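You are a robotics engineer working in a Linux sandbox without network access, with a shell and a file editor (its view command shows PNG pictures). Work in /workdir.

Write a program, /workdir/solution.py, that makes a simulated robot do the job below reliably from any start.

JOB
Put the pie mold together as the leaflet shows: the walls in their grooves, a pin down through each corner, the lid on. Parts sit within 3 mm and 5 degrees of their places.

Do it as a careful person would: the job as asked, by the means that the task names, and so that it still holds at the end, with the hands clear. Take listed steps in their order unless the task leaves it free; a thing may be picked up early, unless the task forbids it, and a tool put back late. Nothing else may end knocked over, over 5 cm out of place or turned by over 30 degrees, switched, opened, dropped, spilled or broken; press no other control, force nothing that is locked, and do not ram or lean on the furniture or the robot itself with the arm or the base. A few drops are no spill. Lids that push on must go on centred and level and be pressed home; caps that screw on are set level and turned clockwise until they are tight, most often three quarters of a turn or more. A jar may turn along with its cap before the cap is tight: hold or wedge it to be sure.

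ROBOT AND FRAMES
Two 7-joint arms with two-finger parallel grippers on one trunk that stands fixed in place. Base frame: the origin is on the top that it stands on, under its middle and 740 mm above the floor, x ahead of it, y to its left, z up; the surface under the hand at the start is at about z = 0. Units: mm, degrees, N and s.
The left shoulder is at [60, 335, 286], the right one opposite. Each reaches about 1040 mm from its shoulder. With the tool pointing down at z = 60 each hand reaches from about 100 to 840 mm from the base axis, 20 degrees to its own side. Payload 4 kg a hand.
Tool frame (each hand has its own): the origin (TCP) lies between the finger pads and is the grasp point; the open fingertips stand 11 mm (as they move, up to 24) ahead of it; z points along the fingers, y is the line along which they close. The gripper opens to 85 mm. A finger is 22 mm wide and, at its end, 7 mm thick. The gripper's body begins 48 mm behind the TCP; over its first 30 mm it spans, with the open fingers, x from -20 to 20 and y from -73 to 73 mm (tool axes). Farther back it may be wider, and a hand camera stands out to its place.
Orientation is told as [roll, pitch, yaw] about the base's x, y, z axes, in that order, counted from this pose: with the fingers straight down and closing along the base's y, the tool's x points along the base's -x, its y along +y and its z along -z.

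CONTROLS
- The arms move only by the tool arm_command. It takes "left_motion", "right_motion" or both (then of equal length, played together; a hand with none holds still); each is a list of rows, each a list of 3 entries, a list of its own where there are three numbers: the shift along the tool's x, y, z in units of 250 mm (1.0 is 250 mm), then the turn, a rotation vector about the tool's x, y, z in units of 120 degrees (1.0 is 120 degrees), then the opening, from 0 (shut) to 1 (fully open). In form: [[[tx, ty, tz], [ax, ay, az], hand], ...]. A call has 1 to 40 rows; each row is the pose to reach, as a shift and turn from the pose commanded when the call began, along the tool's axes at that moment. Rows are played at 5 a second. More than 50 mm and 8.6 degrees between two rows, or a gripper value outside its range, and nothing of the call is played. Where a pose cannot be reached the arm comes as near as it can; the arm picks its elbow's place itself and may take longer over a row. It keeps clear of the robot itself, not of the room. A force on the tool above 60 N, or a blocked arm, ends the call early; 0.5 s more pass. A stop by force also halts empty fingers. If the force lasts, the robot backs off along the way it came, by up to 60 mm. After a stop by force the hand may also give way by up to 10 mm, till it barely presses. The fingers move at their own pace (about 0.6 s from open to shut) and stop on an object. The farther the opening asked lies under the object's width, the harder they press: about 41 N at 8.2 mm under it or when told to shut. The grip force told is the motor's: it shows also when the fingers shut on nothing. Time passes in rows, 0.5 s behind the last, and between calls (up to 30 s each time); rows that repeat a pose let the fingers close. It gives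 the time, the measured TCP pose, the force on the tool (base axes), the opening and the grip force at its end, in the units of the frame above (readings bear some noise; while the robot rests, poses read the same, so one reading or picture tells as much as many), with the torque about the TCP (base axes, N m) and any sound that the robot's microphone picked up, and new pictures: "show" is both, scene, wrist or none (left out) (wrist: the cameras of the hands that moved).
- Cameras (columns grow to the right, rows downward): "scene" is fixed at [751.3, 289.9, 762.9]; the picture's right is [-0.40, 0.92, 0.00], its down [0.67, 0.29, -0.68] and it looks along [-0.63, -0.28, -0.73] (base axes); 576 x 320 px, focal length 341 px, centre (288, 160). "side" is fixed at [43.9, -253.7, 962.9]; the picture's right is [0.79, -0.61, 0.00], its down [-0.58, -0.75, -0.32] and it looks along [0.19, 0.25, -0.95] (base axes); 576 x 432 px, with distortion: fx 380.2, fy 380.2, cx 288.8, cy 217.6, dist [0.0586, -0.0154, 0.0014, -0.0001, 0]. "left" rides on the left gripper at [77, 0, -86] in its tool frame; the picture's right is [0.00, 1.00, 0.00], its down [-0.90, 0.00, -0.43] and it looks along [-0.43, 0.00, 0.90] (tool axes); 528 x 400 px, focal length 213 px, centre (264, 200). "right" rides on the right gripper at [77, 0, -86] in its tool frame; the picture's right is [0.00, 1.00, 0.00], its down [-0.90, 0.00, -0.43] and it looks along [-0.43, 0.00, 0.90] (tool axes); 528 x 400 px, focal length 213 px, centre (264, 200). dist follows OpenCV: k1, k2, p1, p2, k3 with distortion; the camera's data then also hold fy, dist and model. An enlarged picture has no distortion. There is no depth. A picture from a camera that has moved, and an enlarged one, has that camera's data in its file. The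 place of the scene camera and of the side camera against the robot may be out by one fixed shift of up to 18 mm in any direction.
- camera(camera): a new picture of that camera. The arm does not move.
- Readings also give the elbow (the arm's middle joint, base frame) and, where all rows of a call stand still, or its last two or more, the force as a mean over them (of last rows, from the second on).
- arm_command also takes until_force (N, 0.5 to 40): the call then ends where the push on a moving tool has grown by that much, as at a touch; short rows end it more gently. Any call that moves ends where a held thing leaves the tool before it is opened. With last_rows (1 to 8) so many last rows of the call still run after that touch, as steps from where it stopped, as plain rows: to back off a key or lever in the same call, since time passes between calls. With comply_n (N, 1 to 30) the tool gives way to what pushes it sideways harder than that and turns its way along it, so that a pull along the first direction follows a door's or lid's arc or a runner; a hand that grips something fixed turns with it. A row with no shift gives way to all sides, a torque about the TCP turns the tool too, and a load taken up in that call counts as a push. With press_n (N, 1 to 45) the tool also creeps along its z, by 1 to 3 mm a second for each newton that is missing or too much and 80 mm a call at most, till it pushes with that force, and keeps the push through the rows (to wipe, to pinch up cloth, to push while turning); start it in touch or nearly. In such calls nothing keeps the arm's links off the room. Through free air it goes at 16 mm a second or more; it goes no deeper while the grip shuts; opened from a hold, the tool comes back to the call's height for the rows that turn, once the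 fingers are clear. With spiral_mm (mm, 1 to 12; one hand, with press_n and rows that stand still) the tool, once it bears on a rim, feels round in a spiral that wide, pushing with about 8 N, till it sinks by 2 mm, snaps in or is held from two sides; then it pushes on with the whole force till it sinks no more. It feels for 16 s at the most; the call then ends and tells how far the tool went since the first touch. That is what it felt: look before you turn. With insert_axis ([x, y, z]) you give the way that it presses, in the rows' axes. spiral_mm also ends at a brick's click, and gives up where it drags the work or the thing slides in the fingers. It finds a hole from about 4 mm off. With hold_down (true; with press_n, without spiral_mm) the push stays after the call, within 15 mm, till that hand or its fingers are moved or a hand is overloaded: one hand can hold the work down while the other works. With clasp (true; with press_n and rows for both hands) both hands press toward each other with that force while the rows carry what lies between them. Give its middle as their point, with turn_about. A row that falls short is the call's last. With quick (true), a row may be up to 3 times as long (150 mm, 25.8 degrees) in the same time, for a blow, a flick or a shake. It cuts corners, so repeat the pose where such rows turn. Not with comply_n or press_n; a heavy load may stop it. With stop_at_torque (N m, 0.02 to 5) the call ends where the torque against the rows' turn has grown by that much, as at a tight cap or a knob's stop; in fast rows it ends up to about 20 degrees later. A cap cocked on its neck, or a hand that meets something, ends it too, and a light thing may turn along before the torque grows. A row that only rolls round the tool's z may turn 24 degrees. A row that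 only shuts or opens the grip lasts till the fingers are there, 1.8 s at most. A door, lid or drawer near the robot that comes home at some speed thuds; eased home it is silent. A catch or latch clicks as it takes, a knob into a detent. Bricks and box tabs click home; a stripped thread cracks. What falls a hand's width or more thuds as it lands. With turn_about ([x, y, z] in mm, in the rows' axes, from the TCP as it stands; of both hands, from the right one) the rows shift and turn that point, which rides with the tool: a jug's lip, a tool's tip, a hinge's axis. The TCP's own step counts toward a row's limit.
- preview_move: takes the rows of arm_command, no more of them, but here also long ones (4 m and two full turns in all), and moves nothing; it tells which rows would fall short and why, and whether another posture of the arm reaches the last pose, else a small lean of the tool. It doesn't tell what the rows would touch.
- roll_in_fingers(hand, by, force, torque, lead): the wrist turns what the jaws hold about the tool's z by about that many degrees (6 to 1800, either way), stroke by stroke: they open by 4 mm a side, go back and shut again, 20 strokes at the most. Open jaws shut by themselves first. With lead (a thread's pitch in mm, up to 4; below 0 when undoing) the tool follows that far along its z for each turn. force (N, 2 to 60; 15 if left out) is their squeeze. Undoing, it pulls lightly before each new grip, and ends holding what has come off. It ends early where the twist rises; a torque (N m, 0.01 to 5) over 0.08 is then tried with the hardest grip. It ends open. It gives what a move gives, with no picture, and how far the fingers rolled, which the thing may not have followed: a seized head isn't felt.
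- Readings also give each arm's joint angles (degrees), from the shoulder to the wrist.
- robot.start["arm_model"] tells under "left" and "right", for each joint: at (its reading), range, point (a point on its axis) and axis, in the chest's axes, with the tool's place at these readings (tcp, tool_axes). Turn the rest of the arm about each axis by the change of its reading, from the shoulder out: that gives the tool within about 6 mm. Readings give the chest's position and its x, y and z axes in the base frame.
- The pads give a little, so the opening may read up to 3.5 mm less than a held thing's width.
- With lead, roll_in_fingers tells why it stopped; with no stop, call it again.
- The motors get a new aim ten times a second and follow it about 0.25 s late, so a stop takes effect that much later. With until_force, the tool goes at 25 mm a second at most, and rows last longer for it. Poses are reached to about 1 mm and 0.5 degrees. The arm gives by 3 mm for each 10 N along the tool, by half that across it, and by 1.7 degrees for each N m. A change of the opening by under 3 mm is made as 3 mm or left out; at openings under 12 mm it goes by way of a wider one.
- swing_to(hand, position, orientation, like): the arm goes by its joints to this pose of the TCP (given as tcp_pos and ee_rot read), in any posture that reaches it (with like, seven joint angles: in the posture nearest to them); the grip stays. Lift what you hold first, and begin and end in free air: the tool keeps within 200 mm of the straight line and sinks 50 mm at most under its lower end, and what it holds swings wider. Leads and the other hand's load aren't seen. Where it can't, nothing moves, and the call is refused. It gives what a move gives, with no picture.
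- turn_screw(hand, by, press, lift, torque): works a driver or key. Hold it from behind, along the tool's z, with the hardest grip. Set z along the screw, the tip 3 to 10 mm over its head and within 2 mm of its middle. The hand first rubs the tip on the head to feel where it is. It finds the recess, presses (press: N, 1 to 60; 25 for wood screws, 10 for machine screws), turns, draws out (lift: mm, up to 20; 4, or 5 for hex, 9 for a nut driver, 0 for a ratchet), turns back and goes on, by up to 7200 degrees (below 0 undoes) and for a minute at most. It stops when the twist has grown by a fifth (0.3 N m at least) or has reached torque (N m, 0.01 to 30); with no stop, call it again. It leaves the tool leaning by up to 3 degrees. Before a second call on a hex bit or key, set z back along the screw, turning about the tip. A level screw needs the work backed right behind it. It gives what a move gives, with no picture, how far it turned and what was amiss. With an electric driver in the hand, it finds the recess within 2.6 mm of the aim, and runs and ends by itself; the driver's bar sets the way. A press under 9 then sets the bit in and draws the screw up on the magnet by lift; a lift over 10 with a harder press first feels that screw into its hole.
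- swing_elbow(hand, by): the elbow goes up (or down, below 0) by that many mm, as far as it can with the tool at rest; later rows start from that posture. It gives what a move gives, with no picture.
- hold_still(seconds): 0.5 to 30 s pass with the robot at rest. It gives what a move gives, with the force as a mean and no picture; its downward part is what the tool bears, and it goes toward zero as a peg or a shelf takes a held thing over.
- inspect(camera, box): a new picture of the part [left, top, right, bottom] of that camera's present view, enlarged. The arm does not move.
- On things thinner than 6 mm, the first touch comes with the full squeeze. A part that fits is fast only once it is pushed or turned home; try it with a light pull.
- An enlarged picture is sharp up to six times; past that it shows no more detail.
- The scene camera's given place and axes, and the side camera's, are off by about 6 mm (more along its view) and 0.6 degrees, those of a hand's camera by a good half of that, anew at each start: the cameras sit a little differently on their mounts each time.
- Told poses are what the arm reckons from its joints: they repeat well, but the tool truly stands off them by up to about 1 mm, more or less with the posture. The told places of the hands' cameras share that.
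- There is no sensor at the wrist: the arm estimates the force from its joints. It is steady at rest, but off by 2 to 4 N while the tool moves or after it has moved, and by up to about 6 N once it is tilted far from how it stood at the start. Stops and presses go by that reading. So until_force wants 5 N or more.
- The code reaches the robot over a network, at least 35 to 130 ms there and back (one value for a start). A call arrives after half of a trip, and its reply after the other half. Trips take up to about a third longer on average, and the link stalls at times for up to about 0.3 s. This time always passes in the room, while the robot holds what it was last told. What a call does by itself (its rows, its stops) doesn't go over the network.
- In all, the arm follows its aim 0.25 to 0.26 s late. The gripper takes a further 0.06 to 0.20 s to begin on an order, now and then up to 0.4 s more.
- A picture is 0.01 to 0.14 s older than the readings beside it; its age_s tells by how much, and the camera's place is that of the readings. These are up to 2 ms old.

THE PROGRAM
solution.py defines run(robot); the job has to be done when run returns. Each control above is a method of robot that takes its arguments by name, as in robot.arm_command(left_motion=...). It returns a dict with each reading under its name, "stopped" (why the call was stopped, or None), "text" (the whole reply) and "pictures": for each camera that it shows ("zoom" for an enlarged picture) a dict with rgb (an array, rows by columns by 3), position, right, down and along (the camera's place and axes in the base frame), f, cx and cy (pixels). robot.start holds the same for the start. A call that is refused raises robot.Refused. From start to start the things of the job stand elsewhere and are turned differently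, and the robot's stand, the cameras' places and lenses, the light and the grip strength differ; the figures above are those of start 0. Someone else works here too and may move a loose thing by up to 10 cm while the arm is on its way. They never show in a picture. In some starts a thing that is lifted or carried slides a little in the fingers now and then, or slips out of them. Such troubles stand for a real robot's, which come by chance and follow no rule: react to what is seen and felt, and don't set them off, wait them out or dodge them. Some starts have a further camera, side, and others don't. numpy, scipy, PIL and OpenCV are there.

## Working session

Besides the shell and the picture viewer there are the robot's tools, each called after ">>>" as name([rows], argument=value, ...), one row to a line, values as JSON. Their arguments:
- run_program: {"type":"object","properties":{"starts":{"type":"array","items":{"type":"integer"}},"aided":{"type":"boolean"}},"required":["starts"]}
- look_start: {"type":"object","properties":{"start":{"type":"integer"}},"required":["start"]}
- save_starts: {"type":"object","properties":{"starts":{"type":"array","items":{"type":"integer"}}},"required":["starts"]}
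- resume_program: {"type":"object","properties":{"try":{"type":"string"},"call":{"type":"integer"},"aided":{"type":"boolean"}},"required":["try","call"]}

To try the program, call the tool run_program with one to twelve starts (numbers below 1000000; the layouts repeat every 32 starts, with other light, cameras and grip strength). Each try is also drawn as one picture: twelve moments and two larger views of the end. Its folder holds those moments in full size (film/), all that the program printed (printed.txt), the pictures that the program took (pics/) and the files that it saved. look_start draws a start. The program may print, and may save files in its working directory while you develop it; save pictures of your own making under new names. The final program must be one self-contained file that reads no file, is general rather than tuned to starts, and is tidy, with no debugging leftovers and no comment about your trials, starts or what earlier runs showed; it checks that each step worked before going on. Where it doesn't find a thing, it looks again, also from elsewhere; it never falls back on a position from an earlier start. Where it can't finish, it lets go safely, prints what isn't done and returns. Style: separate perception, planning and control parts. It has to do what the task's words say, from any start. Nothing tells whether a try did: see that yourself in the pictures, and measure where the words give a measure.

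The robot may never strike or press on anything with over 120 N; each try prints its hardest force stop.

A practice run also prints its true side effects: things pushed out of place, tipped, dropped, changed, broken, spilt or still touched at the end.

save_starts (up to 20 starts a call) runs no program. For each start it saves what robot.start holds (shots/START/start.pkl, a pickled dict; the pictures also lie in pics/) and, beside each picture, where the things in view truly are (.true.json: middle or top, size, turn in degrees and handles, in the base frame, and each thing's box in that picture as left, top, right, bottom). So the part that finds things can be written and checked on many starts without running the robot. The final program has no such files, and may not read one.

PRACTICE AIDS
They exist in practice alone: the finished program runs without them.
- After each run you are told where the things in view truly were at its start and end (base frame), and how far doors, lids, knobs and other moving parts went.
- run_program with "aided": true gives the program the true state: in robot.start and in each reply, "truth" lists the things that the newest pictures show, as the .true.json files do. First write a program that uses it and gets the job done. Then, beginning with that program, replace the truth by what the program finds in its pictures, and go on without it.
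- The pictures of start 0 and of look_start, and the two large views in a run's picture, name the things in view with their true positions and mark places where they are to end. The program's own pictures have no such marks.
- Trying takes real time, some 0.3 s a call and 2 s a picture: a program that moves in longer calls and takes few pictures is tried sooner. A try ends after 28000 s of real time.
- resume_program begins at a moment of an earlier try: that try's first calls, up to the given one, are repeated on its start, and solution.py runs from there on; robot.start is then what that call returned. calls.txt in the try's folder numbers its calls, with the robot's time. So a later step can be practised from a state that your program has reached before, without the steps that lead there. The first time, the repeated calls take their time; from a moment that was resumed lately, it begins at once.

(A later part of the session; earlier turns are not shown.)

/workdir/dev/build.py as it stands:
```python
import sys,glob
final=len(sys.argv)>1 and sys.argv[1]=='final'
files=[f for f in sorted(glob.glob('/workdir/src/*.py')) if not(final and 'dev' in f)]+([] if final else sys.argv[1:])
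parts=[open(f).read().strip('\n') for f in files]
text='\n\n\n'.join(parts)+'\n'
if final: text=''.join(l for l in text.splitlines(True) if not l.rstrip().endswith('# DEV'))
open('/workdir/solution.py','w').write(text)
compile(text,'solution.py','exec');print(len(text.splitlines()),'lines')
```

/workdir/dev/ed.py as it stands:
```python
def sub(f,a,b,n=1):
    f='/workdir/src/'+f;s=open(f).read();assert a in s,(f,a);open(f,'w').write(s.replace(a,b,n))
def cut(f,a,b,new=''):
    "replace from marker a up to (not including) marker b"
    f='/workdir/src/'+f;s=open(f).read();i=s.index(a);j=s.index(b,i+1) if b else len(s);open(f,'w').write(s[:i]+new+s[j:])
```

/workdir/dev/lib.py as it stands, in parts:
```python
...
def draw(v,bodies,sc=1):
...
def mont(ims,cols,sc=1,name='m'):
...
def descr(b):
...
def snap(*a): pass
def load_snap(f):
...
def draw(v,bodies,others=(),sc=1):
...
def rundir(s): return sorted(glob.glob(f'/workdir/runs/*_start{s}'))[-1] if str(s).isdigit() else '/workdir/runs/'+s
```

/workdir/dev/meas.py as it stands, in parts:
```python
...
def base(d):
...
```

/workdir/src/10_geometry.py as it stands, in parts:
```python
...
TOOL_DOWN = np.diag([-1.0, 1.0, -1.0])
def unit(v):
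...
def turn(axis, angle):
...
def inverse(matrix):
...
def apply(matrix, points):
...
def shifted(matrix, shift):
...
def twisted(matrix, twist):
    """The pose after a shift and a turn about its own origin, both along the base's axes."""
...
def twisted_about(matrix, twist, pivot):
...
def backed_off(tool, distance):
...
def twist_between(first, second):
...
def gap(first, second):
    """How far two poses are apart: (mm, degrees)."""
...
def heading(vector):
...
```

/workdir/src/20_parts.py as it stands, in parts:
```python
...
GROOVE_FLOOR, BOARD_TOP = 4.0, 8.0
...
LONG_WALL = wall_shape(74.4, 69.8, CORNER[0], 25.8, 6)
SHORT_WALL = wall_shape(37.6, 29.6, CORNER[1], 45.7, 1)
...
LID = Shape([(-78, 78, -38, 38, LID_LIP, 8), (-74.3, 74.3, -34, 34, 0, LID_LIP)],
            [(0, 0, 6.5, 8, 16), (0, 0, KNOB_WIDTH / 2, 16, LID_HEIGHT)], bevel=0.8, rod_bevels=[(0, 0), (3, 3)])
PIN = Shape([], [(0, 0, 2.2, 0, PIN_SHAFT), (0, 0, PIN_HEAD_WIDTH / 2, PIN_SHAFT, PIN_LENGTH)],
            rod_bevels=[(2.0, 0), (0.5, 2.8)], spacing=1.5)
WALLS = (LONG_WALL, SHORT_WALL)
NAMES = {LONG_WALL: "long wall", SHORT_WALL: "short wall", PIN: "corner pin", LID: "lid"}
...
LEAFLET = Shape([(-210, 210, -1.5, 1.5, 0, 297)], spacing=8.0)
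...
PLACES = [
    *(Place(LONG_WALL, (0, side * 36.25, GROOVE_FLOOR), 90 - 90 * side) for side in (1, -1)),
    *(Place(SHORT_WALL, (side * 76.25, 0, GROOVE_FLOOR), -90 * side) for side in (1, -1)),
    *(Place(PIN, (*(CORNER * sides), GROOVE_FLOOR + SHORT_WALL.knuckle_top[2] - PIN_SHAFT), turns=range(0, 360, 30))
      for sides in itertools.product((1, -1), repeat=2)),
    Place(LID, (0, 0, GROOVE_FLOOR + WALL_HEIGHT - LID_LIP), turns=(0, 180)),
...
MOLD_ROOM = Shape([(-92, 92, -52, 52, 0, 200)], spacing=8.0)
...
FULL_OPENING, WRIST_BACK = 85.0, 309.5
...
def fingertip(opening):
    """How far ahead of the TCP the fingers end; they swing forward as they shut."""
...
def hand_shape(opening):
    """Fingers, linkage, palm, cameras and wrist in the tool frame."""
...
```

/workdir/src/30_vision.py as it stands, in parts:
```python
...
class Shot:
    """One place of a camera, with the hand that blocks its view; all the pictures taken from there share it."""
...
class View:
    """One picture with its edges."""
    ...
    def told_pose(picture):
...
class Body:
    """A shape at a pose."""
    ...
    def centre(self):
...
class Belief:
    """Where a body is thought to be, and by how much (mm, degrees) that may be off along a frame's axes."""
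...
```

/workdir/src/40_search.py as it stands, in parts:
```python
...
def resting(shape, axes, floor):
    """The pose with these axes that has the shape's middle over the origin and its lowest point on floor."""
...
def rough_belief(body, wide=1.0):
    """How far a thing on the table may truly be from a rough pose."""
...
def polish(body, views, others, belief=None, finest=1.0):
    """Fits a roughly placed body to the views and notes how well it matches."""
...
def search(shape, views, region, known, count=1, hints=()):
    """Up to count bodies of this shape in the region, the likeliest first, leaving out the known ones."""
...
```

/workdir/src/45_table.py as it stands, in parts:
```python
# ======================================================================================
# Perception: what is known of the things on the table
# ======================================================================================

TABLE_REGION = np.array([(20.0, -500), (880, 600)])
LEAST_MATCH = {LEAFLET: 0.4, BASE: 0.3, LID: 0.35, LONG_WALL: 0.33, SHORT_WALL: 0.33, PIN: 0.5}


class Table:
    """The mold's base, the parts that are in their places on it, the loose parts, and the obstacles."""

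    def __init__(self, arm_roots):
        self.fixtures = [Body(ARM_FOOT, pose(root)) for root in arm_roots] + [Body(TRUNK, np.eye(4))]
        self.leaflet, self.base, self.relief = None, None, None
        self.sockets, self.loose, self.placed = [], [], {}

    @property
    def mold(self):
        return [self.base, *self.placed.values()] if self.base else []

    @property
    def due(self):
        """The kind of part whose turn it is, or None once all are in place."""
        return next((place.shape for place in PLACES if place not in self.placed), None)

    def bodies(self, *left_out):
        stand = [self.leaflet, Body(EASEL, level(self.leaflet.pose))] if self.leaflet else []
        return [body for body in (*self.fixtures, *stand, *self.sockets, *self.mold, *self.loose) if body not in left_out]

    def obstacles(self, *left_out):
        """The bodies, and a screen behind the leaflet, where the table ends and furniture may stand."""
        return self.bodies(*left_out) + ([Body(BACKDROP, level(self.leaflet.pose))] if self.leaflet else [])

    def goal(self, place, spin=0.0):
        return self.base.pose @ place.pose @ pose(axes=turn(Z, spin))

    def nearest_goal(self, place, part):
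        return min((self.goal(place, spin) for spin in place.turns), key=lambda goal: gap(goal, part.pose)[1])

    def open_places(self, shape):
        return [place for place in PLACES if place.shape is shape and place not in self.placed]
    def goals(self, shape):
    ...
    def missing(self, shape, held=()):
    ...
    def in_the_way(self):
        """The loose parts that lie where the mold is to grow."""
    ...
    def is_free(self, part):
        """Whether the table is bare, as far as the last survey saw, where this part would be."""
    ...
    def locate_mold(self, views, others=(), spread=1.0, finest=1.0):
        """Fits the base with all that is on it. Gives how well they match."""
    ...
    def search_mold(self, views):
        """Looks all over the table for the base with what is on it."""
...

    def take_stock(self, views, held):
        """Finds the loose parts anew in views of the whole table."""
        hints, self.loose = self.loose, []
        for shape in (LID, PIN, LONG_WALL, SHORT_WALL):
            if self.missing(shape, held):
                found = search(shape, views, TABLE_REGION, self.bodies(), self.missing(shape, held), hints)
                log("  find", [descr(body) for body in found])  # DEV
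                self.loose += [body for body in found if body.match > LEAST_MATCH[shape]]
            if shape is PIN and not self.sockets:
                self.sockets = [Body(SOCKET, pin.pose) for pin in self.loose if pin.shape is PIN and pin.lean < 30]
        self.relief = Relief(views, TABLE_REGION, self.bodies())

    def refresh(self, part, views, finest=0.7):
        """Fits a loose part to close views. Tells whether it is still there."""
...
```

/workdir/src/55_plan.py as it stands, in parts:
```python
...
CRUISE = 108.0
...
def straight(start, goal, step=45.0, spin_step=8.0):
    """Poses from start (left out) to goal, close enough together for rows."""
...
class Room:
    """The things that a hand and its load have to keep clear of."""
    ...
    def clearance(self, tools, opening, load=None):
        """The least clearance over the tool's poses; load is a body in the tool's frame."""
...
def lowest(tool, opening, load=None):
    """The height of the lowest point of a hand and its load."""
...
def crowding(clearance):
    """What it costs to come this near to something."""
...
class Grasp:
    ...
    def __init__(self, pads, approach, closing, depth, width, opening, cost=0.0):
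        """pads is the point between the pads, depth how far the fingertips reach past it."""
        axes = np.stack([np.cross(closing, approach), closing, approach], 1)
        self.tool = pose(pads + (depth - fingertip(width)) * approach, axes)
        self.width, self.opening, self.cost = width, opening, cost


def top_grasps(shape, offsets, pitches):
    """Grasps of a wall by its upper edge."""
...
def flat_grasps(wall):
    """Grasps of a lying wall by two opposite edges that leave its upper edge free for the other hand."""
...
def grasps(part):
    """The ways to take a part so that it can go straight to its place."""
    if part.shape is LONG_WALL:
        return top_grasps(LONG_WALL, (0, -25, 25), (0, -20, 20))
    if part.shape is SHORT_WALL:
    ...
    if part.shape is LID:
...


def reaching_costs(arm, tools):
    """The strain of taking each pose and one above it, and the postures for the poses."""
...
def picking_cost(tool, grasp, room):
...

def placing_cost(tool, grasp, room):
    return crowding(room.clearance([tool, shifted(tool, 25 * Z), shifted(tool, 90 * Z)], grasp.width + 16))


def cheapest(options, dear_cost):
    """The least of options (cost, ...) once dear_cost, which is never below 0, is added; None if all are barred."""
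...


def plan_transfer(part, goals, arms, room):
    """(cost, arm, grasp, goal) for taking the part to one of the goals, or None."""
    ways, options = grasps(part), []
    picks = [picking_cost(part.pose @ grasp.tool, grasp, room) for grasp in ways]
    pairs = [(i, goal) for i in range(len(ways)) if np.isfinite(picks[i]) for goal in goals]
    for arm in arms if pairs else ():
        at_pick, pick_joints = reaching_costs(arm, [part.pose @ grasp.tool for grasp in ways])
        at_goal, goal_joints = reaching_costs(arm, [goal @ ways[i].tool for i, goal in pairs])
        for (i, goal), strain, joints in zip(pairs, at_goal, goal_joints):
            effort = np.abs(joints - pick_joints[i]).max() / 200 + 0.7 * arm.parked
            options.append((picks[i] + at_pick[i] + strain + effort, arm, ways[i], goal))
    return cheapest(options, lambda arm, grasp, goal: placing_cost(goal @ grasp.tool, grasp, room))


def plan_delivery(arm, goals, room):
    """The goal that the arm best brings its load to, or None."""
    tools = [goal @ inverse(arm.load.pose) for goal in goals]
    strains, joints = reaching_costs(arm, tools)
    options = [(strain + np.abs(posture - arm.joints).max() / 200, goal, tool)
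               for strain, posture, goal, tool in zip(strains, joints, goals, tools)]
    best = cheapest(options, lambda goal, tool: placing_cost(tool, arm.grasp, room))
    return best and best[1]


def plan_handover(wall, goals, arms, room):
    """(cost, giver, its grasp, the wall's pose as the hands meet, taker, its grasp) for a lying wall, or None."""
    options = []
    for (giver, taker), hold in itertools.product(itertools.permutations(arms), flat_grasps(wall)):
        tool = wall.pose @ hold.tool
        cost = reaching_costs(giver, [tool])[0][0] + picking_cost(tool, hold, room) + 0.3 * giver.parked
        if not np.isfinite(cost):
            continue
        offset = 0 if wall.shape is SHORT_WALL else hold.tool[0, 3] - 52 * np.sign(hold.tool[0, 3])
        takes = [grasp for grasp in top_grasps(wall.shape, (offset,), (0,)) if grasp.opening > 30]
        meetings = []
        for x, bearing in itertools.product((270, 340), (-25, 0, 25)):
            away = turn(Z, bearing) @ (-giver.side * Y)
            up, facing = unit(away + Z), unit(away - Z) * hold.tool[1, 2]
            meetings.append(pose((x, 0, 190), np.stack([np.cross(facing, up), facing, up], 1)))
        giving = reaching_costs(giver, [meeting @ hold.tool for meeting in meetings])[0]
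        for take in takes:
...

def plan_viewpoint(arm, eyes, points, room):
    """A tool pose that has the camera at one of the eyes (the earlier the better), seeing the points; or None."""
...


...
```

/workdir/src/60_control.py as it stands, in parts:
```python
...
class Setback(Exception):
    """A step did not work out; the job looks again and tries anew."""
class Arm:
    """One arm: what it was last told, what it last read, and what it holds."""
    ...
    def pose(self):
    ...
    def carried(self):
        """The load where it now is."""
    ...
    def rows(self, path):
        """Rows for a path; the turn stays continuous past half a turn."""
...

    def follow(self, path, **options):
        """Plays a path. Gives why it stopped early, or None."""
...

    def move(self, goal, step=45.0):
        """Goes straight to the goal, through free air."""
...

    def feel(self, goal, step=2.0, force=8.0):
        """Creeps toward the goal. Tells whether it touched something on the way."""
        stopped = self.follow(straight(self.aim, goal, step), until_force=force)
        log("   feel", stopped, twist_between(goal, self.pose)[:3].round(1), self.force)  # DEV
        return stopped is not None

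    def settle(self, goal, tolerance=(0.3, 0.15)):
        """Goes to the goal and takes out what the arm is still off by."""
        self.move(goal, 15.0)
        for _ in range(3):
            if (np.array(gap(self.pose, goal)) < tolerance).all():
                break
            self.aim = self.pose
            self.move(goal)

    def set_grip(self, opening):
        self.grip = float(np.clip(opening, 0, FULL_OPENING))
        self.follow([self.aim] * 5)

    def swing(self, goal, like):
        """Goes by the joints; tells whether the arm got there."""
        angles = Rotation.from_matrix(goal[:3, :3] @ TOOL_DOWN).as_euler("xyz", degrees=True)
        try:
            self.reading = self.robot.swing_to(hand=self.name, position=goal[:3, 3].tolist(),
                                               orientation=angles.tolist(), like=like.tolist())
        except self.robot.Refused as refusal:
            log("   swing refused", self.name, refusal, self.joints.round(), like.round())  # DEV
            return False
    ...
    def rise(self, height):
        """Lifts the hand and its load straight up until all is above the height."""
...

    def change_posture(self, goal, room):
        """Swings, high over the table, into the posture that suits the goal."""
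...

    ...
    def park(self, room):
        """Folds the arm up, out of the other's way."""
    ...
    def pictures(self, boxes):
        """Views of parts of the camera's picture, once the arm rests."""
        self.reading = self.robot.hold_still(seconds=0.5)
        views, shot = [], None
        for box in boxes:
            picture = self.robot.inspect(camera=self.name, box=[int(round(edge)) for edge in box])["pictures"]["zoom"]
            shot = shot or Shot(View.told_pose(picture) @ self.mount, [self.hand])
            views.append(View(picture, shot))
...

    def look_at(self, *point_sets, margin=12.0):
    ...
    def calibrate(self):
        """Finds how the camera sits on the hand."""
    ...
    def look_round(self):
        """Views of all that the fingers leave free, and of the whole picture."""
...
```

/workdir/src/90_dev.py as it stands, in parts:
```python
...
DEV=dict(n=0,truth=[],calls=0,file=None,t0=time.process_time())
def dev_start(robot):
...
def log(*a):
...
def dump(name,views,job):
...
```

View /workdir/dev/m.png

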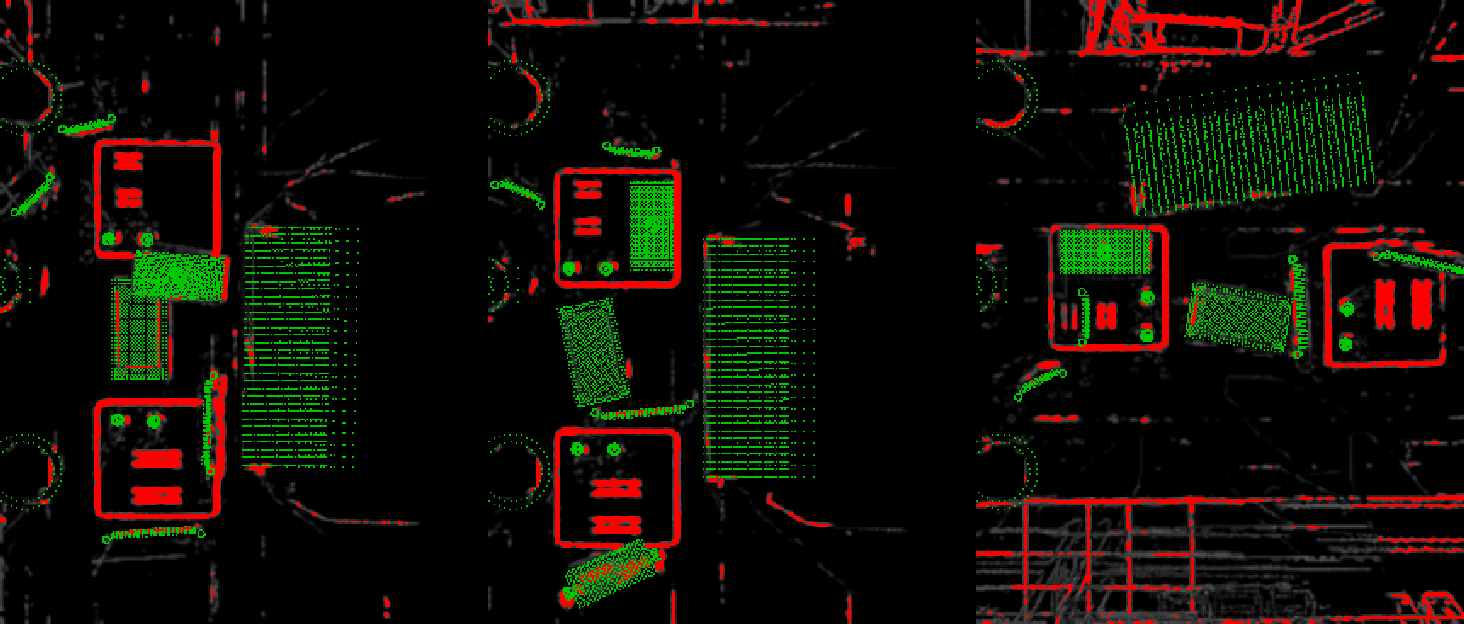

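```bash
cd /workdir && python - <<'EOF'
exec(open('/workdir/dev/ed.py').read())
sub('55_plan.py','''        self.width, self.opening, self.cost = width, opening, cost
''','''        self.width, self.opening, self.cost = width, opening, cost
        self.flat = abs(approach[2]) < 0.1
''')
sub('55_plan.py','''    """The ways to take a part so that it can go straight to its place."""
''','''    """The ways to take a part as it stands or lies."""
    if part.shape in WALLS and part.lean > 45:
        return flat_grasps(part)
''')
cut('55_plan.py','def placing_cost','def cheapest','''def placing_cost(tool, grasp, room):
    return crowding(room.clearance([tool, shifted(tool, 25 * Z), shifted(tool, 90 * Z)], grasp.release))


''')
sub('55_plan.py','''        self.flat = abs(approach[2]) < 0.1
''','''        self.release, self.flat = min(width + 16, FULL_OPENING), abs(approach[2]) < 0.1
''')
cut('55_plan.py','def plan_transfer','def plan_viewpoint','''def plan_transfer(part, goals, arms, room):
    """(cost, arm, grasp) for taking the part to one of the goals, or None."""
    ways, options = grasps(part), []
    picks = [picking_cost(part.pose @ grasp.tool, grasp, room) for grasp in ways]
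    pairs = [(i, goal) for i in range(len(ways)) if np.isfinite(picks[i]) for goal in goals]
    for arm in arms if pairs else ():
        at_pick, pick_joints = reaching_costs(arm, [part.pose @ grasp.tool for grasp in ways])
        at_goal, goal_joints = reaching_costs(arm, [goal @ ways[i].tool for i, goal in pairs])
        for (i, goal), strain, joints in zip(pairs, at_goal, goal_joints):
            effort = np.abs(joints - pick_joints[i]).max() / 200 + 0.7 * arm.parked
            options.append((picks[i] + at_pick[i] + strain + effort, arm, ways[i], goal))
    best = cheapest(options, lambda arm, grasp, goal: placing_cost(goal @ grasp.tool, grasp, room))
    return best and best[:3]


def plan_delivery(arm, goals, room):
    """The index of the goal that the arm best brings its load to, or None."""
    tools = [goal @ inverse(arm.load.pose) for goal in goals]
    strains, joints = reaching_costs(arm, tools)
    options = [(strain + np.abs(posture - arm.joints).max() / 200, index) for index, (strain, posture) in enumerate(zip(strains, joints))]
    best = cheapest(options, lambda index: placing_cost(tools[index], arm.grasp, room))
    return best and best[1]


def plan_meeting(shape, giver, hold, taker, goals, room):
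    """(cost, the wall's pose, the taker's grasp) for passing on a wall that is held flat, or None."""
    offset = 0 if shape is SHORT_WALL else hold.tool[0, 3] - 52 * np.sign(hold.tool[0, 3])
    meetings, options = [], []
    for x, bearing in itertools.product((270, 340), (-25, 0, 25)):
        away = turn(Z, bearing) @ (-giver.side * Y)
        up, facing = unit(away + Z), unit(away - Z) * hold.tool[1, 2]
        meetings.append(pose((x, 0, 190), np.stack([np.cross(facing, up), facing, up], 1)))
    giving = reaching_costs(giver, [meeting @ hold.tool for meeting in meetings])[0]
    giving_hand = Room([Body(hand_shape(round(FULL_OPENING)), hold.tool)])
    for take in top_grasps(shape, (offset,), (0,)):
        onward = min(reaching_costs(taker, [goal @ take.tool for goal in goals])[0].min(), 5.0)
        cost = take.cost + crowding(giving_hand.clearance([take.tool], take.opening)) + onward
        taking = reaching_costs(taker, [backed_off(meeting @ take.tool, 40) for meeting in meetings])[0]
        options += [(cost + strain, meeting, take) for strain, meeting in zip(giving + taking, meetings)]

    def crowded(meeting, take):
        return crowding(room.clearance([backed_off(meeting @ grasp.tool, back) for grasp in (hold, take) for back in (0, 90)], 60) - 10)

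    return cheapest(options, crowded)


def plan_pick(part, goals, arms, room):
    """(cost, arm, grasp) for the start of a part's way to one of the goals, or None."""
    if not grasps(part)[0].flat:
        direct = plan_transfer(part, goals, arms, room) if goals else None
        lift = plan_transfer(part, [shifted(part.pose, 60 * Z)], arms, room)
        return min(filter(None, [direct, lift and (lift[0] + 15, *lift[1:])]), key=lambda plan: plan[0], default=None)
    options = []
    for (giver, taker), hold in itertools.product(itertools.permutations(arms), grasps(part)):
        tool = part.pose @ hold.tool
        options.append((reaching_costs(giver, [tool])[0][0] + picking_cost(tool, hold, room) + 0.3 * giver.parked, giver, hold, taker))
    best = cheapest(options, lambda giver, hold, taker: (plan_meeting(part.shape, giver, hold, taker, goals or [part.pose], room) or [np.inf])[0])
    return best and best[:3]


def plan_rest(arm, arms, table):
    """A pose for the load on a bare spot of the table, from where it can go on to its place; or None."""
    shape, room = arm.load.shape, Room(table.obstacles())
    lying = shape is PIN or arm.grasp.flat
    stance = resting(shape, turn(X, 90 * np.sign(-arm.grasp.tool[1, 2]) if arm.grasp.flat else 0), 0)
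    if shape is PIN:
        stance = resting(PIN, turn(Y, 90), 0)
    spots = [Body(shape, pose((x, y, 0), turn(Z, yaw)) @ stance)
             for x in range(130, 560, 22) for y in range(-330, 450, 22) for yaw in range(0, 360, 90)]
    spots = [Body(shape, twisted_about(spot.pose, np.array([0, 0, 0, 0, 0, (heading(table.base.pose[:3, 0]) + 45) % 90 - 45]), spot.centre)) for spot in spots]
    return spots


''')
cut('55_plan.py','def plan_rest','def plan_viewpoint','''def plan_rest(arm, arms, table):
    """A pose for the load on a bare spot of the table, from where it can go on to its place; or None."""
    shape, room = arm.load.shape, Room(table.obstacles())
    as_held = TOOL_DOWN @ inverse(arm.grasp.tool)[:3, :3]
    stance = resting(shape, as_held if arm.grasp.flat else np.eye(3), 0)
    mold = Body(MOLD_ROOM, table.base.pose)
    spots = [Body(shape, pose((x, y, 0), turn(Z, yaw)) @ stance)
             for x in range(130, 560, 20) for y in range(-330, 450, 20) for yaw in range(0, 180, 45)]
    spots = [spot for spot in spots if table.is_free(spot) and mold.clearance(spot.cloud, 50) > 30]
    spots += [Body(shape, twisted_about(spot.pose, np.array([0, 0, 0, 0, 0, 180]), spot.centre)) for spot in spots]
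    tools = [spot.pose @ inverse(arm.load.pose) for spot in spots]
    strains = reaching_costs(arm, tools)[0] if spots else []
    options = sorted(((strain + np.linalg.norm(spot.centre - mold.centre) / 100, spot, tool)
                      for strain, spot, tool in zip(strains, spots, tools)), key=lambda option: option[0])

    def onward(spot, tool):
        cost = crowding(spot.clearance(room.points) - 10) + placing_cost(tool, arm.grasp, room)
        if np.isfinite(cost) and not arm.grasp.flat:
            cost += min((plan_transfer(spot, table.goals(shape), arms, room) or [30])[0], 30) / 2
        return cost

    best = cheapest(options[:300], onward)
    return best and best[1].pose


''')

# ---- control
cut('60_control.py','    def follow(','    def move(','''    def follow(self, path, touching=False, **options):
        """Plays a path. Gives why it stopped early, or None."""
        while path:
            count = next((i for i, place in enumerate(path[:40]) if gap(self.aim, place)[1] > 100), min(40, len(path)))
            piece, path = path[:max(count, 1)], path[max(count, 1):]
            self.reading = self.robot.arm_command(**{self.name + "_motion": self.rows(piece)}, show="none", **options)
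            stopped = self.reading["stopped"] or ("out of reach" if "out of reach" in self.reading["text"] else None)
            if stopped:
                log("   stopped", self.name, self.reading["text"][:260])  # DEV
                self.aim = self.pose
                return stopped
            miss = twist_between(piece[-1], self.pose)
            self.aim = twisted(piece[-1], miss * (0 if touching else 1.0 if np.linalg.norm(miss[:3]) > 4 else 0.25))
        return None

''')
cut('60_control.py','    def feel(','    def settle(','''    def feel(self, goal, step=2.0, force=8.0):
        """Creeps toward the goal. Tells whether it touched something on the way."""
        stopped = self.follow(straight(self.aim, goal, step), touching=True, until_force=force)
        log("   feel", bool(stopped), twist_between(goal, self.pose)[:3].round(1), self.force)  # DEV
        return stopped is not None

    def wiggle(self, middle, radius):
        """Circles outward and back in round a pose, level with the table."""
        radii = radius * np.interp(np.arange(28), (0, 10, 20, 27), (0.2, 1, 1, 0))
        self.follow([shifted(middle, size * turn(Z, 45 * i)[:, 0]) for i, size in enumerate(radii)], touching=True)
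        log("   wiggle", twist_between(middle, self.pose)[:3].round(1), self.force)  # DEV

    def ease_down(self, goal, step=2.0):
        """Lowers the load to the goal, shaking it past edges that it catches on. Tells whether it got there."""
        for radius in (1.3, 2.2):
            if not self.feel(goal, step, 7.0):
                return True
            self.check_load()
            self.wiggle(shifted(goal, max(self.pose[2, 3] - goal[2, 3] - 1.5, 0) * Z), radius)
        return not self.feel(goal, step, 12.0)

    def check_load(self):
        if self.load and self.opening < max(self.grasp.width - 4, 0.8):
            shape, self.load = self.load.shape, None
            raise Setback(f"a {NAMES[shape]} slipped out of the fingers")

''')
sub('60_control.py','''        self.follow([self.aim] * 5)
''','''        self.follow([self.aim] * 5, touching=True)
''')
sub('60_control.py',"Shot(View.told_pose(picture) @ self.mount, [self.hand])","Shot(View.told_pose(picture) @ self.mount, [self.hand])")
sub('60_control.py','''        self.reading = self.robot.hold_still(seconds=0.5)
''','''        self.reading = self.robot.hold_still(seconds=0.5)
        self.check_load()
''')

open('/workdir/src/70_job.py','w').write('''# ======================================================================================
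# The job
# ======================================================================================

SURVEY_HEIGHT = 430.0
NEAR_STATIONS = [((190, -200), (230, -250)), ((190, -10), (270, -50)), ((440, -10), (290, -50)), ((440, -230), (250, -250)),
                 ((440, 130), (290, 130)), ((440, 380), (290, 380)), ((230, 370), (320, 380)), ((190, 130), (290, 150))]
FAR_STATIONS = [((600, -40), (640, 30)), ((740, 10), (700, 60)), ((700, 170), (700, 80)), ((560, 220), (620, 100))]

# How far above its place a part is held for each look on its way in, and how far outward.
APPROACHES = {LONG_WALL: ((96, 0), (9, 0)), SHORT_WALL: ((96, 2.5), (48, 2.5), (8, 0.2)),
              PIN: ((80, 0), (53, 0)), LID: ((40, 0), (23, 0), (8, 0))}
MOST_SETBACKS, MOST_IN_A_ROW = 14, 6


class Job:
    def __init__(self, robot):
        self.robot = robot
        self.arms = [Arm(robot, "right"), Arm(robot, "left")]
        self.table = Table([arm.chain.root for arm in self.arms])

    def room(self, *left_out):
        return Room(self.table.obstacles(*left_out))

    def other(self, arm):
        return self.arms[arm is self.arms[0]]

    def travel(self, arm, goal):
        """Takes one arm somewhere, with the other out of its way."""
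        self.other(arm).park(self.room())
        arm.travel(goal, self.room())

    # ---------------------------------------------------------------------------- looking

    def go_and_see(self, arm, eyes, points):
        """Brings the camera to one of the eyes; tells whether that worked."""
        tool = plan_viewpoint(arm, eyes, points, self.room())
        if tool is None:
            return False
        if not arm.load and arm.grip < FULL_OPENING:
            arm.set_grip(FULL_OPENING)
        self.travel(arm, tool)
        return True

    def tour(self, stations):
        views = []
        for arm in sorted(self.arms, key=lambda arm: arm.parked):
            for eye, middle in stations:
                ring = [[*middle, 30] + 150 * turn(Z, yaw)[:, 0] for yaw in range(0, 360, 30)]
                if (eye[1] > 50) == (arm.side > 0) and self.go_and_see(arm, [np.array([*eye, SURVEY_HEIGHT])], ring):
                    views += arm.look_round()
        return views

    def survey(self):
        """Looks over the table, further out too if something is missing, and finds everything anew."""
        table, views = self.table, []
        held = [arm.load for arm in self.arms if arm.load]
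        for stations in (NEAR_STATIONS, FAR_STATIONS):
            more = self.tour(stations)
            if more:
                views += more
                if not table.leaflet:
                    table.find_leaflet(views)
                table.search_mold(views)
                if table.placed:
                    self.inspect_mold(min(self.arms, key=lambda arm: arm.parked))
                table.take_stock(views, held)
            if table.base and not any(table.missing(shape, held) for shape in NAMES):
                break
        dump("survey", views, self)  # DEV
        if not table.base:
            raise Setback("the mold's base is not in sight")

    def look_from_sides(self, arm, points, across, count=2):
        """Views of the points from eyes round them, starting in the direction across."""
        views, middle = [], np.mean(points, 0)
        for side in range(count):
            bearings = 360 / count * side + np.array([0, 35, -35, 70, -70])
            eyes = [middle + reach * turn(Z, bearing) @ across + 220 * Z for reach in (120, 60) for bearing in bearings]
            if self.go_and_see(arm, eyes, points):
                views += arm.look_at(points, margin=20)
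        return views

    def examine(self, arm, part):
        """Looks closely at a loose part; gives the views."""
        across = unit(np.cross(part.pose[:3, 0], Z)) if part.shape is not PIN else unit(np.cross(part.centre - arm.chain.root, Z))
        views = self.look_from_sides(arm, part.corners, across)
        if not views or not self.table.refresh(part, views):
            raise Setback(f"a {NAMES[part.shape]} is not where it was")
        return views

    def inspect_mold(self, arm):
        """Checks from two sides that the placed parts sit in their places; those that do not count as loose."""
        table = self.table
        points = np.vstack([body.corners for body in table.mold])
        across = table.base.pose[:3, :3] @ unit([1, 1.5, 0])
        views = self.look_from_sides(arm, points, across) or self.look_from_sides(self.other(arm), points, across)
        misfits = table.misfits(views)
        snap("inspect", views, table.mold, table.bodies())  # DEV
        for place, (beside, above, match) in misfits.items():
            locked = any(PLACES.index(other) > PLACES.index(place) and other.shape is not place.shape for other in misfits)
            if match < 0.2 or beside > 3 + locked or above > 2.4 + 2 * locked:
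                print(f"a {NAMES[place.shape]} does not sit in its place")
                table.loose.append(table.placed.pop(place))

    def sight_load(self, arm, views):
        """Fits the load, which may have slid in the fingers, to views of it."""
        tool, fits = arm.pose, []
        pads = tool @ pose((fingertip(arm.opening) - 10) * Z)
        for spreads in ((1.5, 1.0, 1.0, 0.5, 1.2, 0.6), (5, 1.2, 5, 0.7, 7, 4 if arm.load.shape is LID else 0.7)):
            body = arm.carried
            fits.append(polish(body, views, self.table.bodies(), Belief(body.pose, spreads, pads), 0.5))
        best = fits[int(fits[1].match > fits[0].match + 0.05)]
        log("   load %.2f %.2f" % (fits[0].match, fits[1].match), twist_between(inverse(arm.grasp.tool), inverse(tool) @ best.pose).round(1))  # DEV
        arm.load.pose = inverse(tool) @ best.pose
        return best

    def sight(self, arm, place, first):
        """Sees the load and the mold in the same pictures."""
        views = arm.look_at(np.vstack([arm.carried.corners, self.table.base.corners]), self.near_end(arm, place))
        load = self.sight_load(arm, views)
        match = self.table.locate_mold(views, [load], 1.0 if first else 0.4, 0.6)
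        log("   mold %.2f" % match, descr(self.table.base), "rel", twist_between(place.pose, inverse(self.table.base.pose) @ load.pose).round(2))  # DEV
        snap("sight", views, [load, *self.table.mold], self.table.bodies())  # DEV
        if match < 0.3:
            raise Setback("the mold is not where it was")

    def near_end(self, arm, place):
        """The part of the load that lies toward the camera, as it is now and in its place."""
        cloud = arm.load.cloud
        local = arm.load.shape.cloud[cloud[:, 0] > cloud[:, 0].max() - 50]
        return np.vstack([apply(arm.carried.pose, local), apply(self.table.nearest_goal(place, arm.carried), local)])

    # ---------------------------------------------------------------------------- taking

    def grip(self, arm, part, grasp):
        """Closes in on a part from just over it and takes hold."""
        tool = part.pose @ grasp.tool
        advance = fingertip(grasp.width) - fingertip(grasp.opening)
        arm.settle(backed_off(tool, 26), (0.6, 0.4))
        on_table = lowest(backed_off(tool, -2), grasp.width) < BOARD_TOP + 6
        if arm.feel(backed_off(tool, -advance - 1) if on_table else tool, 2.0 if on_table else 4.0):
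            short = -apply(inverse(tool), arm.pose[:3, 3])[2]
            if not on_table or short + advance > 9:
                raise Setback(f"the fingers met something at a {NAMES[part.shape]}")
            tool = backed_off(tool, max(short + advance + 0.2, 0))
        arm.move(tool)
        arm.set_grip(0)
        log("  grip", arm.name, arm.opening, arm.force)  # DEV
        if not -4 < arm.opening - grasp.width < 2.5 or arm.opening < 0.8:
            arm.set_grip(grasp.opening)
            raise Setback(f"the fingers missed a {NAMES[part.shape]}")
        arm.load, arm.grasp = Body(part.shape, inverse(arm.pose) @ part.pose), grasp

    def pick(self, arm, part, grasp, views):
        self.travel(arm, backed_off(part.pose @ grasp.tool, 95))
        above = arm.look_at(part.corners, margin=20)
        check = polish(Body(part.shape, part.pose), above, self.table.bodies(part), rough_belief(part, 0.5), 0.7)
        log("  hover", descr(check))  # DEV
        snap("hover", above, [check], self.table.bodies(part))  # DEV
        if check.match < 0.3 or np.linalg.norm(check.centre - part.centre) > 5:
            raise Setback(f"a {NAMES[part.shape]} has moved")
        polish(part, views + above, self.table.bodies(part), rough_belief(part, 0.4), 0.6)
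        log("  final", descr(part))  # DEV
        arm.set_grip(grasp.opening)
        self.grip(arm, part, grasp)
        self.table.loose.remove(part)
        arm.move(shifted(arm.aim, 32 * Z), 8.0)

    def fetch(self):
        """Picks up what lies in the mold's way, else a part whose turn it is. Gives the arm that holds it."""
        table = self.table

        def plan(part):
            return plan_pick(part, table.goals(part.shape) if part.shape is table.due else [], self.arms, self.room(part))

        parts = table.in_the_way() or [part for part in table.loose if part.shape is table.due]
        plans = [(way, part) for way, part in zip(map(plan, parts), parts) if way]
        if not plans:
            raise Setback(f"no {NAMES[table.due]} is in reach")
        (cost, arm, _), part = min(plans, key=lambda option: option[0][0] - option[1].centre[2] / 5 * (len(table.in_the_way()) > 1))
        log("fit", descr(part), arm.name, "%.1f" % cost)  # DEV
        views = self.examine(arm, part)
        way = plan(part)
        if not way:
            raise Setback(f"a {NAMES[part.shape]} cannot be taken")
        self.pick(way[1], part, way[2], views)
        return way[1]

    def hand_over(self, giver):
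        """Passes a wall that was lying to the other hand, which takes it by its upper edge. Gives that arm."""
        taker, shape = self.other(giver), giver.load.shape
        way = plan_meeting(shape, giver, giver.grasp, taker, self.table.goals(shape), self.room())
        if not way:
            raise Setback(f"the hands cannot pass a {NAMES[shape]} between them")
        _, meeting, take = way
        self.travel(giver, meeting @ inverse(giver.load.pose))
        wall = self.sight_load(giver, giver.look_at(giver.carried.corners))
        taker.set_grip(take.opening)
        taker.travel(backed_off(wall.pose @ take.tool, 90), Room([*self.table.obstacles(), giver.hand, wall]))
        views = taker.look_at(wall.corners)
        polish(wall, views, [giver.hand], Belief(wall.pose, (2, 2, 2, 1, 1, 1), pose(wall.centre)), 0.6)
        log("  taker sees", descr(wall), twist_between(giver.carried.pose, wall.pose).round(1))  # DEV
        snap("taker", views, [wall], [giver.hand])  # DEV
        self.grip(taker, wall, take)
        giver.load = None
        giver.set_grip(FULL_OPENING)
        giver.move(backed_off(giver.aim, 90), 20.0)
        return taker

    # ---------------------------------------------------------------------------- putting

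    def aim_for(self, place, spin):
        """Where the part has to go, given how the parts that it meets truly stand."""
        goal = self.table.goal(place, spin)
        if place.shape is PIN:
            holes = [apply(wall.pose, wall.shape.knuckle_top * [end, 1, 1])
                     for wall in self.table.placed.values() if wall.shape is SHORT_WALL for end in (1, -1)]
            hole = min(holes, key=lambda hole: np.linalg.norm(hole - goal[:3, 3]))
            return shifted(goal, (hole - goal[:3, 3]) * [1, 1, 0])
        return goal

    def insert(self, arm, place, spin):
        """Lowers the load into its place, looking at both on the way. Tells whether it went home."""
        def tool(height, outward=0.0):
            return self.aim_for(place, spin) @ pose((0, outward, height)) @ inverse(arm.load.pose)

        stages = APPROACHES[place.shape]
        self.travel(arm, tool(*stages[0]))
        self.sight(arm, place, True)
        for (height, outward), (lower, further) in zip(stages, stages[1:]):
            arm.settle(tool(height, outward))
            if not arm.ease_down(tool(lower, outward), 5.0):
                return False
            arm.settle(tool(lower, further))
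            self.sight(arm, place, False)
        arm.settle(tool(*stages[-1]))
        log("   settled", twist_between(tool(*stages[-1]), arm.pose).round(2))  # DEV
        arm.ease_down(tool(1.6), 1.5 if place.shape is not PIN else 3.0)
        if place.shape is not PIN:
            arm.wiggle(tool(1.4), 1.5)
        arm.feel(tool(-3), 1.0, 6.0)
        log("   left %.1f" % (arm.pose[2, 3] - tool(0)[2, 3]))  # DEV
        return arm.pose[2, 3] - tool(0)[2, 3] < 2.0

    def let_go(self, arm):
        """Opens the fingers and takes the hand away. Gives the part as it was left."""
        arm.check_load()
        arm.aim = arm.pose
        part, arm.load = arm.carried, None
        arm.set_grip(arm.grasp.release)
        arm.move(backed_off(arm.aim, 35), 10.0)
        arm.rise(CRUISE + 30)
        return part

    def set_down(self, arm):
        """Stands the load on a bare spot of the table."""
        rest = plan_rest(arm, self.arms, self.table)
        if rest is None:
            raise Setback(f"there is no room to put a {NAMES[arm.load.shape]} down")
        log("  set down at", rest[:3, 3].round(), heading(rest[:3, 0]))  # DEV
        self.travel(arm, shifted(rest @ inverse(arm.load.pose), CRUISE * Z))
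        self.sight_load(arm, arm.look_at(arm.carried.corners))
        tool = rest @ inverse(arm.load.pose)
        arm.settle(shifted(tool, CRUISE * Z), (1, 0.4))
        if not arm.feel(shifted(tool, 14 * Z), 5.0):
            arm.feel(shifted(tool, -4 * Z), 1.0, 5.0)
        if arm.pose[2, 3] > tool[2, 3] + BOARD_TOP + 4:
            raise Setback("something lies on the spot that seemed bare")
        self.table.loose.append(self.let_go(arm))

    def deliver(self, arm):
        """Puts the load in its place; or down, if it is not its turn or the other arm has to take it on."""
        table, shape = self.table, arm.load.shape
        ways = [(place, spin) for place in table.open_places(shape) for spin in place.turns]
        best = plan_delivery(arm, table.goals(shape), self.room()) if shape is table.due else None
        if best is None:
            return self.set_down(arm)
        for _ in range(3):
            if self.insert(arm, *ways[best]):
                table.placed[ways[best][0]] = self.let_go(arm)
                return self.inspect_mold(arm)
            arm.withdraw()
        raise Setback(f"a {NAMES[shape]} does not go in")

    # ---------------------------------------------------------------------------- the steps

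    def step(self):
        arm = next((arm for arm in self.arms if arm.load), None) or self.fetch()
        self.deliver(self.hand_over(arm) if arm.grasp.flat else arm)

    def work(self):
        """Fits part after part; after a setback it draws back and looks anew. Gives up after too many."""
        setbacks, idle, most, fresh = 0, 0, 0, False
        while self.table.due and setbacks < MOST_SETBACKS and idle < MOST_IN_A_ROW:
            try:
                if not fresh:
                    for arm in sorted(self.arms, key=lambda arm: bool(arm.load)):
                        arm.withdraw()
                    self.survey()
                    fresh = True
                self.step()
            except (Setback, self.robot.Refused) as setback:
                print("setback:", setback)
                log("SETBACK", setback)  # DEV
                setbacks, fresh = setbacks + 1, False
            idle, most = 0 if len(self.table.placed) > most else idle + 1, max(most, len(self.table.placed))

    def finish(self):
        """Leaves both hands empty and clear, and says what is not done."""
        for arm in self.arms:
            try:
                arm.withdraw()
                if arm.load:
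                    self.set_down(arm)
            except (Setback, self.robot.Refused) as setback:
                print("setback:", setback)
        undone = [NAMES[place.shape] for place in PLACES if place not in self.table.placed]
        print("not in place: " + ", ".join(undone) if undone else "the pie mold is together")


def run(robot):
    dev_start(robot)  # DEV
    job = Job(robot)
    for arm in job.arms:
        arm.calibrate()
    job.work()
    job.finish()
''')
sub('45_table.py','''    def take_stock(''','''    def find_leaflet(self, views):
        found = search(LEAFLET, views, TABLE_REGION, self.bodies())
        self.leaflet = found[0] if found and found[0].match > LEAST_MATCH[LEAFLET] else None

    def take_stock(''')
sub('60_control.py','''    def change_posture(''','''    def withdraw(self):
        """Takes the hand, with what it still holds, up and out of whatever it is among."""
        if self.load and self.opening < max(self.grasp.width - 4, 0.8):
            self.load = None
        if not self.parked:
            self.aim = self.pose
            if not self.load and self.pose[2, 3] < 250:
                self.follow(straight(self.aim, backed_off(self.aim, 40), 10.0))
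            if self.load and lowest(self.aim, self.opening, self.load) < 75:
                self.feel(shifted(self.aim, 60 * Z), 5.0, 20.0)
            self.rise(CRUISE + 30)

    def change_posture(''')
EOF
python dev/build.py
```

```text
1926 lines
```

>>> run_program(starts=[0], aided=true)

```text
start 0: the program ran to its end; ended at 1074 s after 774 calls; force stops 0; side effects: none; picture: runs/013_start0/film.png
truly, at the start (base frame, mm): pie mold base middle [257.0, 92.0, 4.0], turned -104.0 degrees; long mold wall middle [295.0, 304.0, 41.0], turned 0.0 degrees; short mold wall middle [264.0, -289.0, 33.0], turned 20.0 degrees; long mold wall middle [298.0, 438.0, 33.0], turned -173.0 degrees; short mold wall middle [131.0, -201.0, 33.0], turned 62.0 degrees; corner pin middle [226.0, 241.0, 42.0], turned -90.0 degrees; corner pin middle [291.0, 241.0, 42.0], turned -90.0 degrees; corner pin middle [211.0, -79.0, 42.0], turned -90.0 degrees; corner pin middle [276.0, -79.0, 42.0], turned -90.0 degrees; pie mold lid middle [357.0, -155.0, 24.0], turned -90.0 degrees; leaflet middle [540.0, -57.0, 133.0], turned -87.0 degrees; mold parts board middle [295.0, -150.0, 17.0], turned -90.0 degrees; mold parts board middle [295.0, 310.0, 17.0], turned -90.0 degrees; sweet bun middle [857.0, 109.0, 286.0]
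truly, at the end (base frame, mm): pie mold base middle [252.0, 101.0, 4.0], turned -105.0 degrees; long mold wall middle [212.0, 112.0, 37.0], turned -105.0 degrees; short mold wall middle [150.0, -7.0, 33.0], turned -46.0 degrees; long mold wall middle [326.0, 81.0, 10.0], turned 76.0 degrees; short mold wall middle [131.0, -201.0, 33.0], turned 62.0 degrees; corner pin middle [226.0, 240.0, 42.0], turned -90.0 degrees; corner pin middle [291.0, 240.0, 42.0], turned -90.0 degrees; corner pin middle [211.0, -79.0, 42.0], turned -90.0 degrees; corner pin middle [276.0, -79.0, 42.0], turned -90.0 degrees; pie mold lid middle [357.0, -155.0, 24.0], turned -90.0 degrees; mold parts board middle [295.0, 309.0, 17.0], turned -90.0 degrees; mold parts board middle [295.0, -150.0, 17.0], turned -90.0 degrees; leaflet middle [540.0, -57.0, 133.0], turned -87.0 degrees
setback: a short wall does not go in
setback: a short wall does not go in
a long wall does not sit in its place
setback: no long wall is in reach
setback: no long wall is in reach
setback: no long wall is in reach
not in place: long wall, short wall, short wall, corner pin, corner pin, corner pin, corner pin, lid
```

```bash
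cd /workdir && grep -v "snap\|travel" runs/013_start0/log.txt | cut -c1-190 | sed -n 7,100p
```

```text
  57  25 fit long 0.60 [297.4 434.9  33.7] yaw=6.6 lean=1.3 <[-0.6 -3.1  0.7] -0 t0> left 2.4
  66  25   refresh long 0.61 [299.9 436.5  32. ] yaw=6.8 lean=0.4 <[ 1.9 -1.5 -1. ] -0 t0>
  70  26   hover long 0.58 [300.  436.1  32.8] yaw=6.7 lean=1.2 <[ 2.  -1.9 -0.2] -0 t0>
  70  26   final long 0.59 [299.9 436.4  31.8] yaw=6.7 lean=0.0 <[ 1.9 -1.6 -1.2] -0 t0>
  76  26    feel False [-0.7 -0.   0.1] [0.2 0.3 0.1]
  78  26   grip left 2.9 [0.  0.4 0. ]
  85  26    load 0.58 0.59 [-0.4 -0.7  1.   0.8 -1.4  0.1]
  85  27    mold 0.61 base 0.00 [255.5  89.7   4.4] yaw=76.3 lean=0.1 <[-1.5 -2.3  0.4] 0 t0> rel [ 0.62  1.22 96.8  -0.84 -1.06 -0.44]
  90  27    stopped left clock: 113.1
left_tcp_pos: [290.8, 81.8, 83.6]
left_ee_rot: [0.5, 1.6, 76.5]
left_wrist_force: [-0.2, -0.3, -1.3]
left_moment: [-0.17, -0.22, 0.2]
left_opening: 2.9
left_finger_force: 36.5
left_joint angles: [31.7, 26.9, -17.9, 124.3, 12.8, 30.1, 44.6]
left_el
  90  27    feel True [-0.5 -0.5  0.9] [-0.2 -0.3 -1.3]
  91  27    wiggle [0.5 0.2 0.1] [ 1.  -0.6 -1.1]
  92  27    feel False [0.4 0.2 0.1] [ 0.8 -0.6 -0.7]
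  99  27    load 0.59 0.59 [-1.  -1.   1.4  1.  -1.9  0.1]
  99  27    mold 0.63 base 0.00 [255.6  90.3   4.2] yaw=76.4 lean=0.1 <[-0.4 -1.7  0.2] -1 t0> rel [-0.14 -0.06  8.85 -0.33 -0.59 -0.28]
 103  27    settled [-0.33 -0.26 -0.04 -0.04  0.29 -0.1 ]
 104  27    stopped left clock: 130.2
left_tcp_pos: [291.7, 83.0, 79.9]
left_ee_rot: [1.2, 1.7, 76.8]
left_wrist_force: [0.0, -0.1, 0.3]
left_moment: [-0.16, -0.28, 0.07]
left_opening: 2.9
left_finger_force: 35.6
left_joint angles: [31.0, 27.7, -18.2, 124.1, 12.7, 30.0, 45.0]
left_elb
 104  27    feel True [0.2 0.  4.5] [ 0.  -0.1  0.3]
 105  27    wiggle [-0.1 -0.1  0.8] [-0.1  0.1  3.7]
 106  27    feel False [-0.2 -0.7  3. ] [-1.  -0.9  6.6]
 107  27    wiggle [-0.2 -0.2  2.7] [-0.1  0.8  4.7]
 108  27    stopped left clock: 144.9
left_tcp_pos: [291.2, 82.8, 77.9]
left_ee_rot: [1.4, 1.5, 76.8]
left_wrist_force: [-0.4, 0.6, 0.2]
left_moment: [-0.4, -0.39, 0.04]
left_opening: 2.9
left_finger_force: 35.8
left_joint angles: [31.2, 28.1, -18.2, 124.0, 12.9, 30.0, 44.6]
left_elbo
 108  27    feel True [-0.3 -0.2  7.1] [-0.4  0.6  0.2]
 108  27    left 4.1
 109  27    feel False [-0.5  0.8  0.2] [ 0.3 -0.1 -2.3]
 115  27    load 0.61 0.63 [-1.4 -0.5  1.9  0.7 -2.6  0.1]
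 115  28    mold 0.55 base 0.00 [253.6  89.8   4.2] yaw=76.8 lean=0.1 <[-1.4 -2.2  0.2] -0 t0> rel [ 1.32 -1.49 95.49  0.16 -0.63 -0.44]
 120  28    feel False [-0.4 -0.7 -0. ] [ 0.  -0.5  0.8]
 127  28    load 0.56 0.61 [-3.1 -1.1  3.   1.3 -3.4 -0. ]
 127  28    mold 0.66 base 0.00 [253.9  90.1   4.2] yaw=76.9 lean=0.1 <[-1.1 -1.9  0.2] -0 t0> rel [ 1.56 -0.59  7.97 -0.47 -0.65 -0.19]
 131  28    settled [ 0.17  0.03  0.28 -0.33  0.1   0.08]
 132  28    stopped left clock: 169.7
left_tcp_pos: [290.7, 82.5, 83.4]
left_ee_rot: [1.3, 3.4, 76.9]
left_wrist_force: [-0.1, -0.5, -0.5]
left_moment: [-0.02, -0.2, 0.06]
left_opening: 2.9
left_finger_force: 36.3
left_joint angles: [27.9, 27.2, -20.5, 124.7, 11.6, 29.3, 46.8]
left_el
 132  28    feel True [ 0.7 -0.5  6.3] [-0.1 -0.5 -0.5]
 133  28    wiggle [-0.6 -0.4  1.4] [ 1.  -1.4  2.3]
 134  28    stopped left clock: 177.1
left_tcp_pos: [289.5, 82.6, 83.3]
left_ee_rot: [1.4, 3.7, 76.8]
left_wrist_force: [0.6, -0.2, -0.3]
left_moment: [-0.16, -0.13, 0.03]
left_opening: 2.9
left_finger_force: 36.4
left_joint angles: [27.4, 27.2, -20.9, 124.9, 11.4, 29.0, 47.1]
left_el
 134  28    feel True [-0.5 -0.4  6.2] [ 0.6 -0.2 -0.3]
 135  28    wiggle [-0.   0.   1.4] [0.  0.9 5.6]
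 136  28    feel False [ 0.5 -0.2  6. ] [-1.2  2.3 15.6]
 137  28    wiggle [ 0.8 -0.5  6.2] [-1.2  0.5 14.8]
 138  28    stopped left clock: 192.3
left_tcp_pos: [289.9, 83.1, 83.0]
left_ee_rot: [1.3, 3.8, 76.9]
left_wrist_force: [1.1, 0.2, 0.2]
left_moment: [-0.22, -0.28, 0.02]
left_opening: 2.9
left_finger_force: 36.2
left_joint angles: [27.2, 27.2, -21.2, 125.0, 11.7, 28.9, 46.9]
left_elbo
 138  28    feel True [-0.1  0.1 10.5] [1.1 0.2 0.2]
 138  28    left 7.5
 139  28    feel False [-0.9 -0.1  0.7] [ 0.2 -0.7 -1.3]
 145  28    load 0.55 0.60 [-3.9 -1.1  3.2  1.3 -4.3  0.2]
 145  29    mold 0.60 base 0.00 [251.7  89.8   3.8] yaw=76.8 lean=0.0 <[-1.3 -2.2 -0.2] -0 t0> rel [ 1.92 -1.35 96.07  0.   -1.02 -0.2 ]
 150  29    feel False [ 0.3 -0.6  2.4] [-0.8 -0.8  5.2]
 157  29    load 0.55 0.57 [-4.5 -0.   3.1  0.1 -4.6  0.1]
```

```bash
cd /workdir && grep snap runs/013_start0/log.txt | head -12 | tr '\n' ' '; cat > dev/show2.py <<'EOF'
exec(open('/workdir/dev/lib.py').read())
# show2.py start scale n:view ...   raw + overlay side by side
d=rundir(sys.argv[1]);ims=[];sc=float(sys.argv[2])
for a in sys.argv[3:]:
    n,k=a.split(':')
    views,bodies,others,T=load_snap(glob.glob(f'{d}/{int(n):03d}_*.pkl')[0])
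    ims+=[draw(views[int(k)],[],sc=sc),draw(views[int(k)],bodies,others,sc=sc)]
mont(ims,2)
EOF
python dev/show2.py 0 1.4 5:0 5:1
```

```text
  66  25    snap 2 refresh   70  26    snap 3 hover   85  27    snap 4 sight   99  27    snap 5 sight  115  28    snap 6 sight  127  28    snap 7 sight  145  29    snap 8 sight  157  29    snap 9 sight  177  30    snap 10 inspect  187  31    snap 11 refresh  191  32    snap 12 hover  206  33    snap 13 sight 
```

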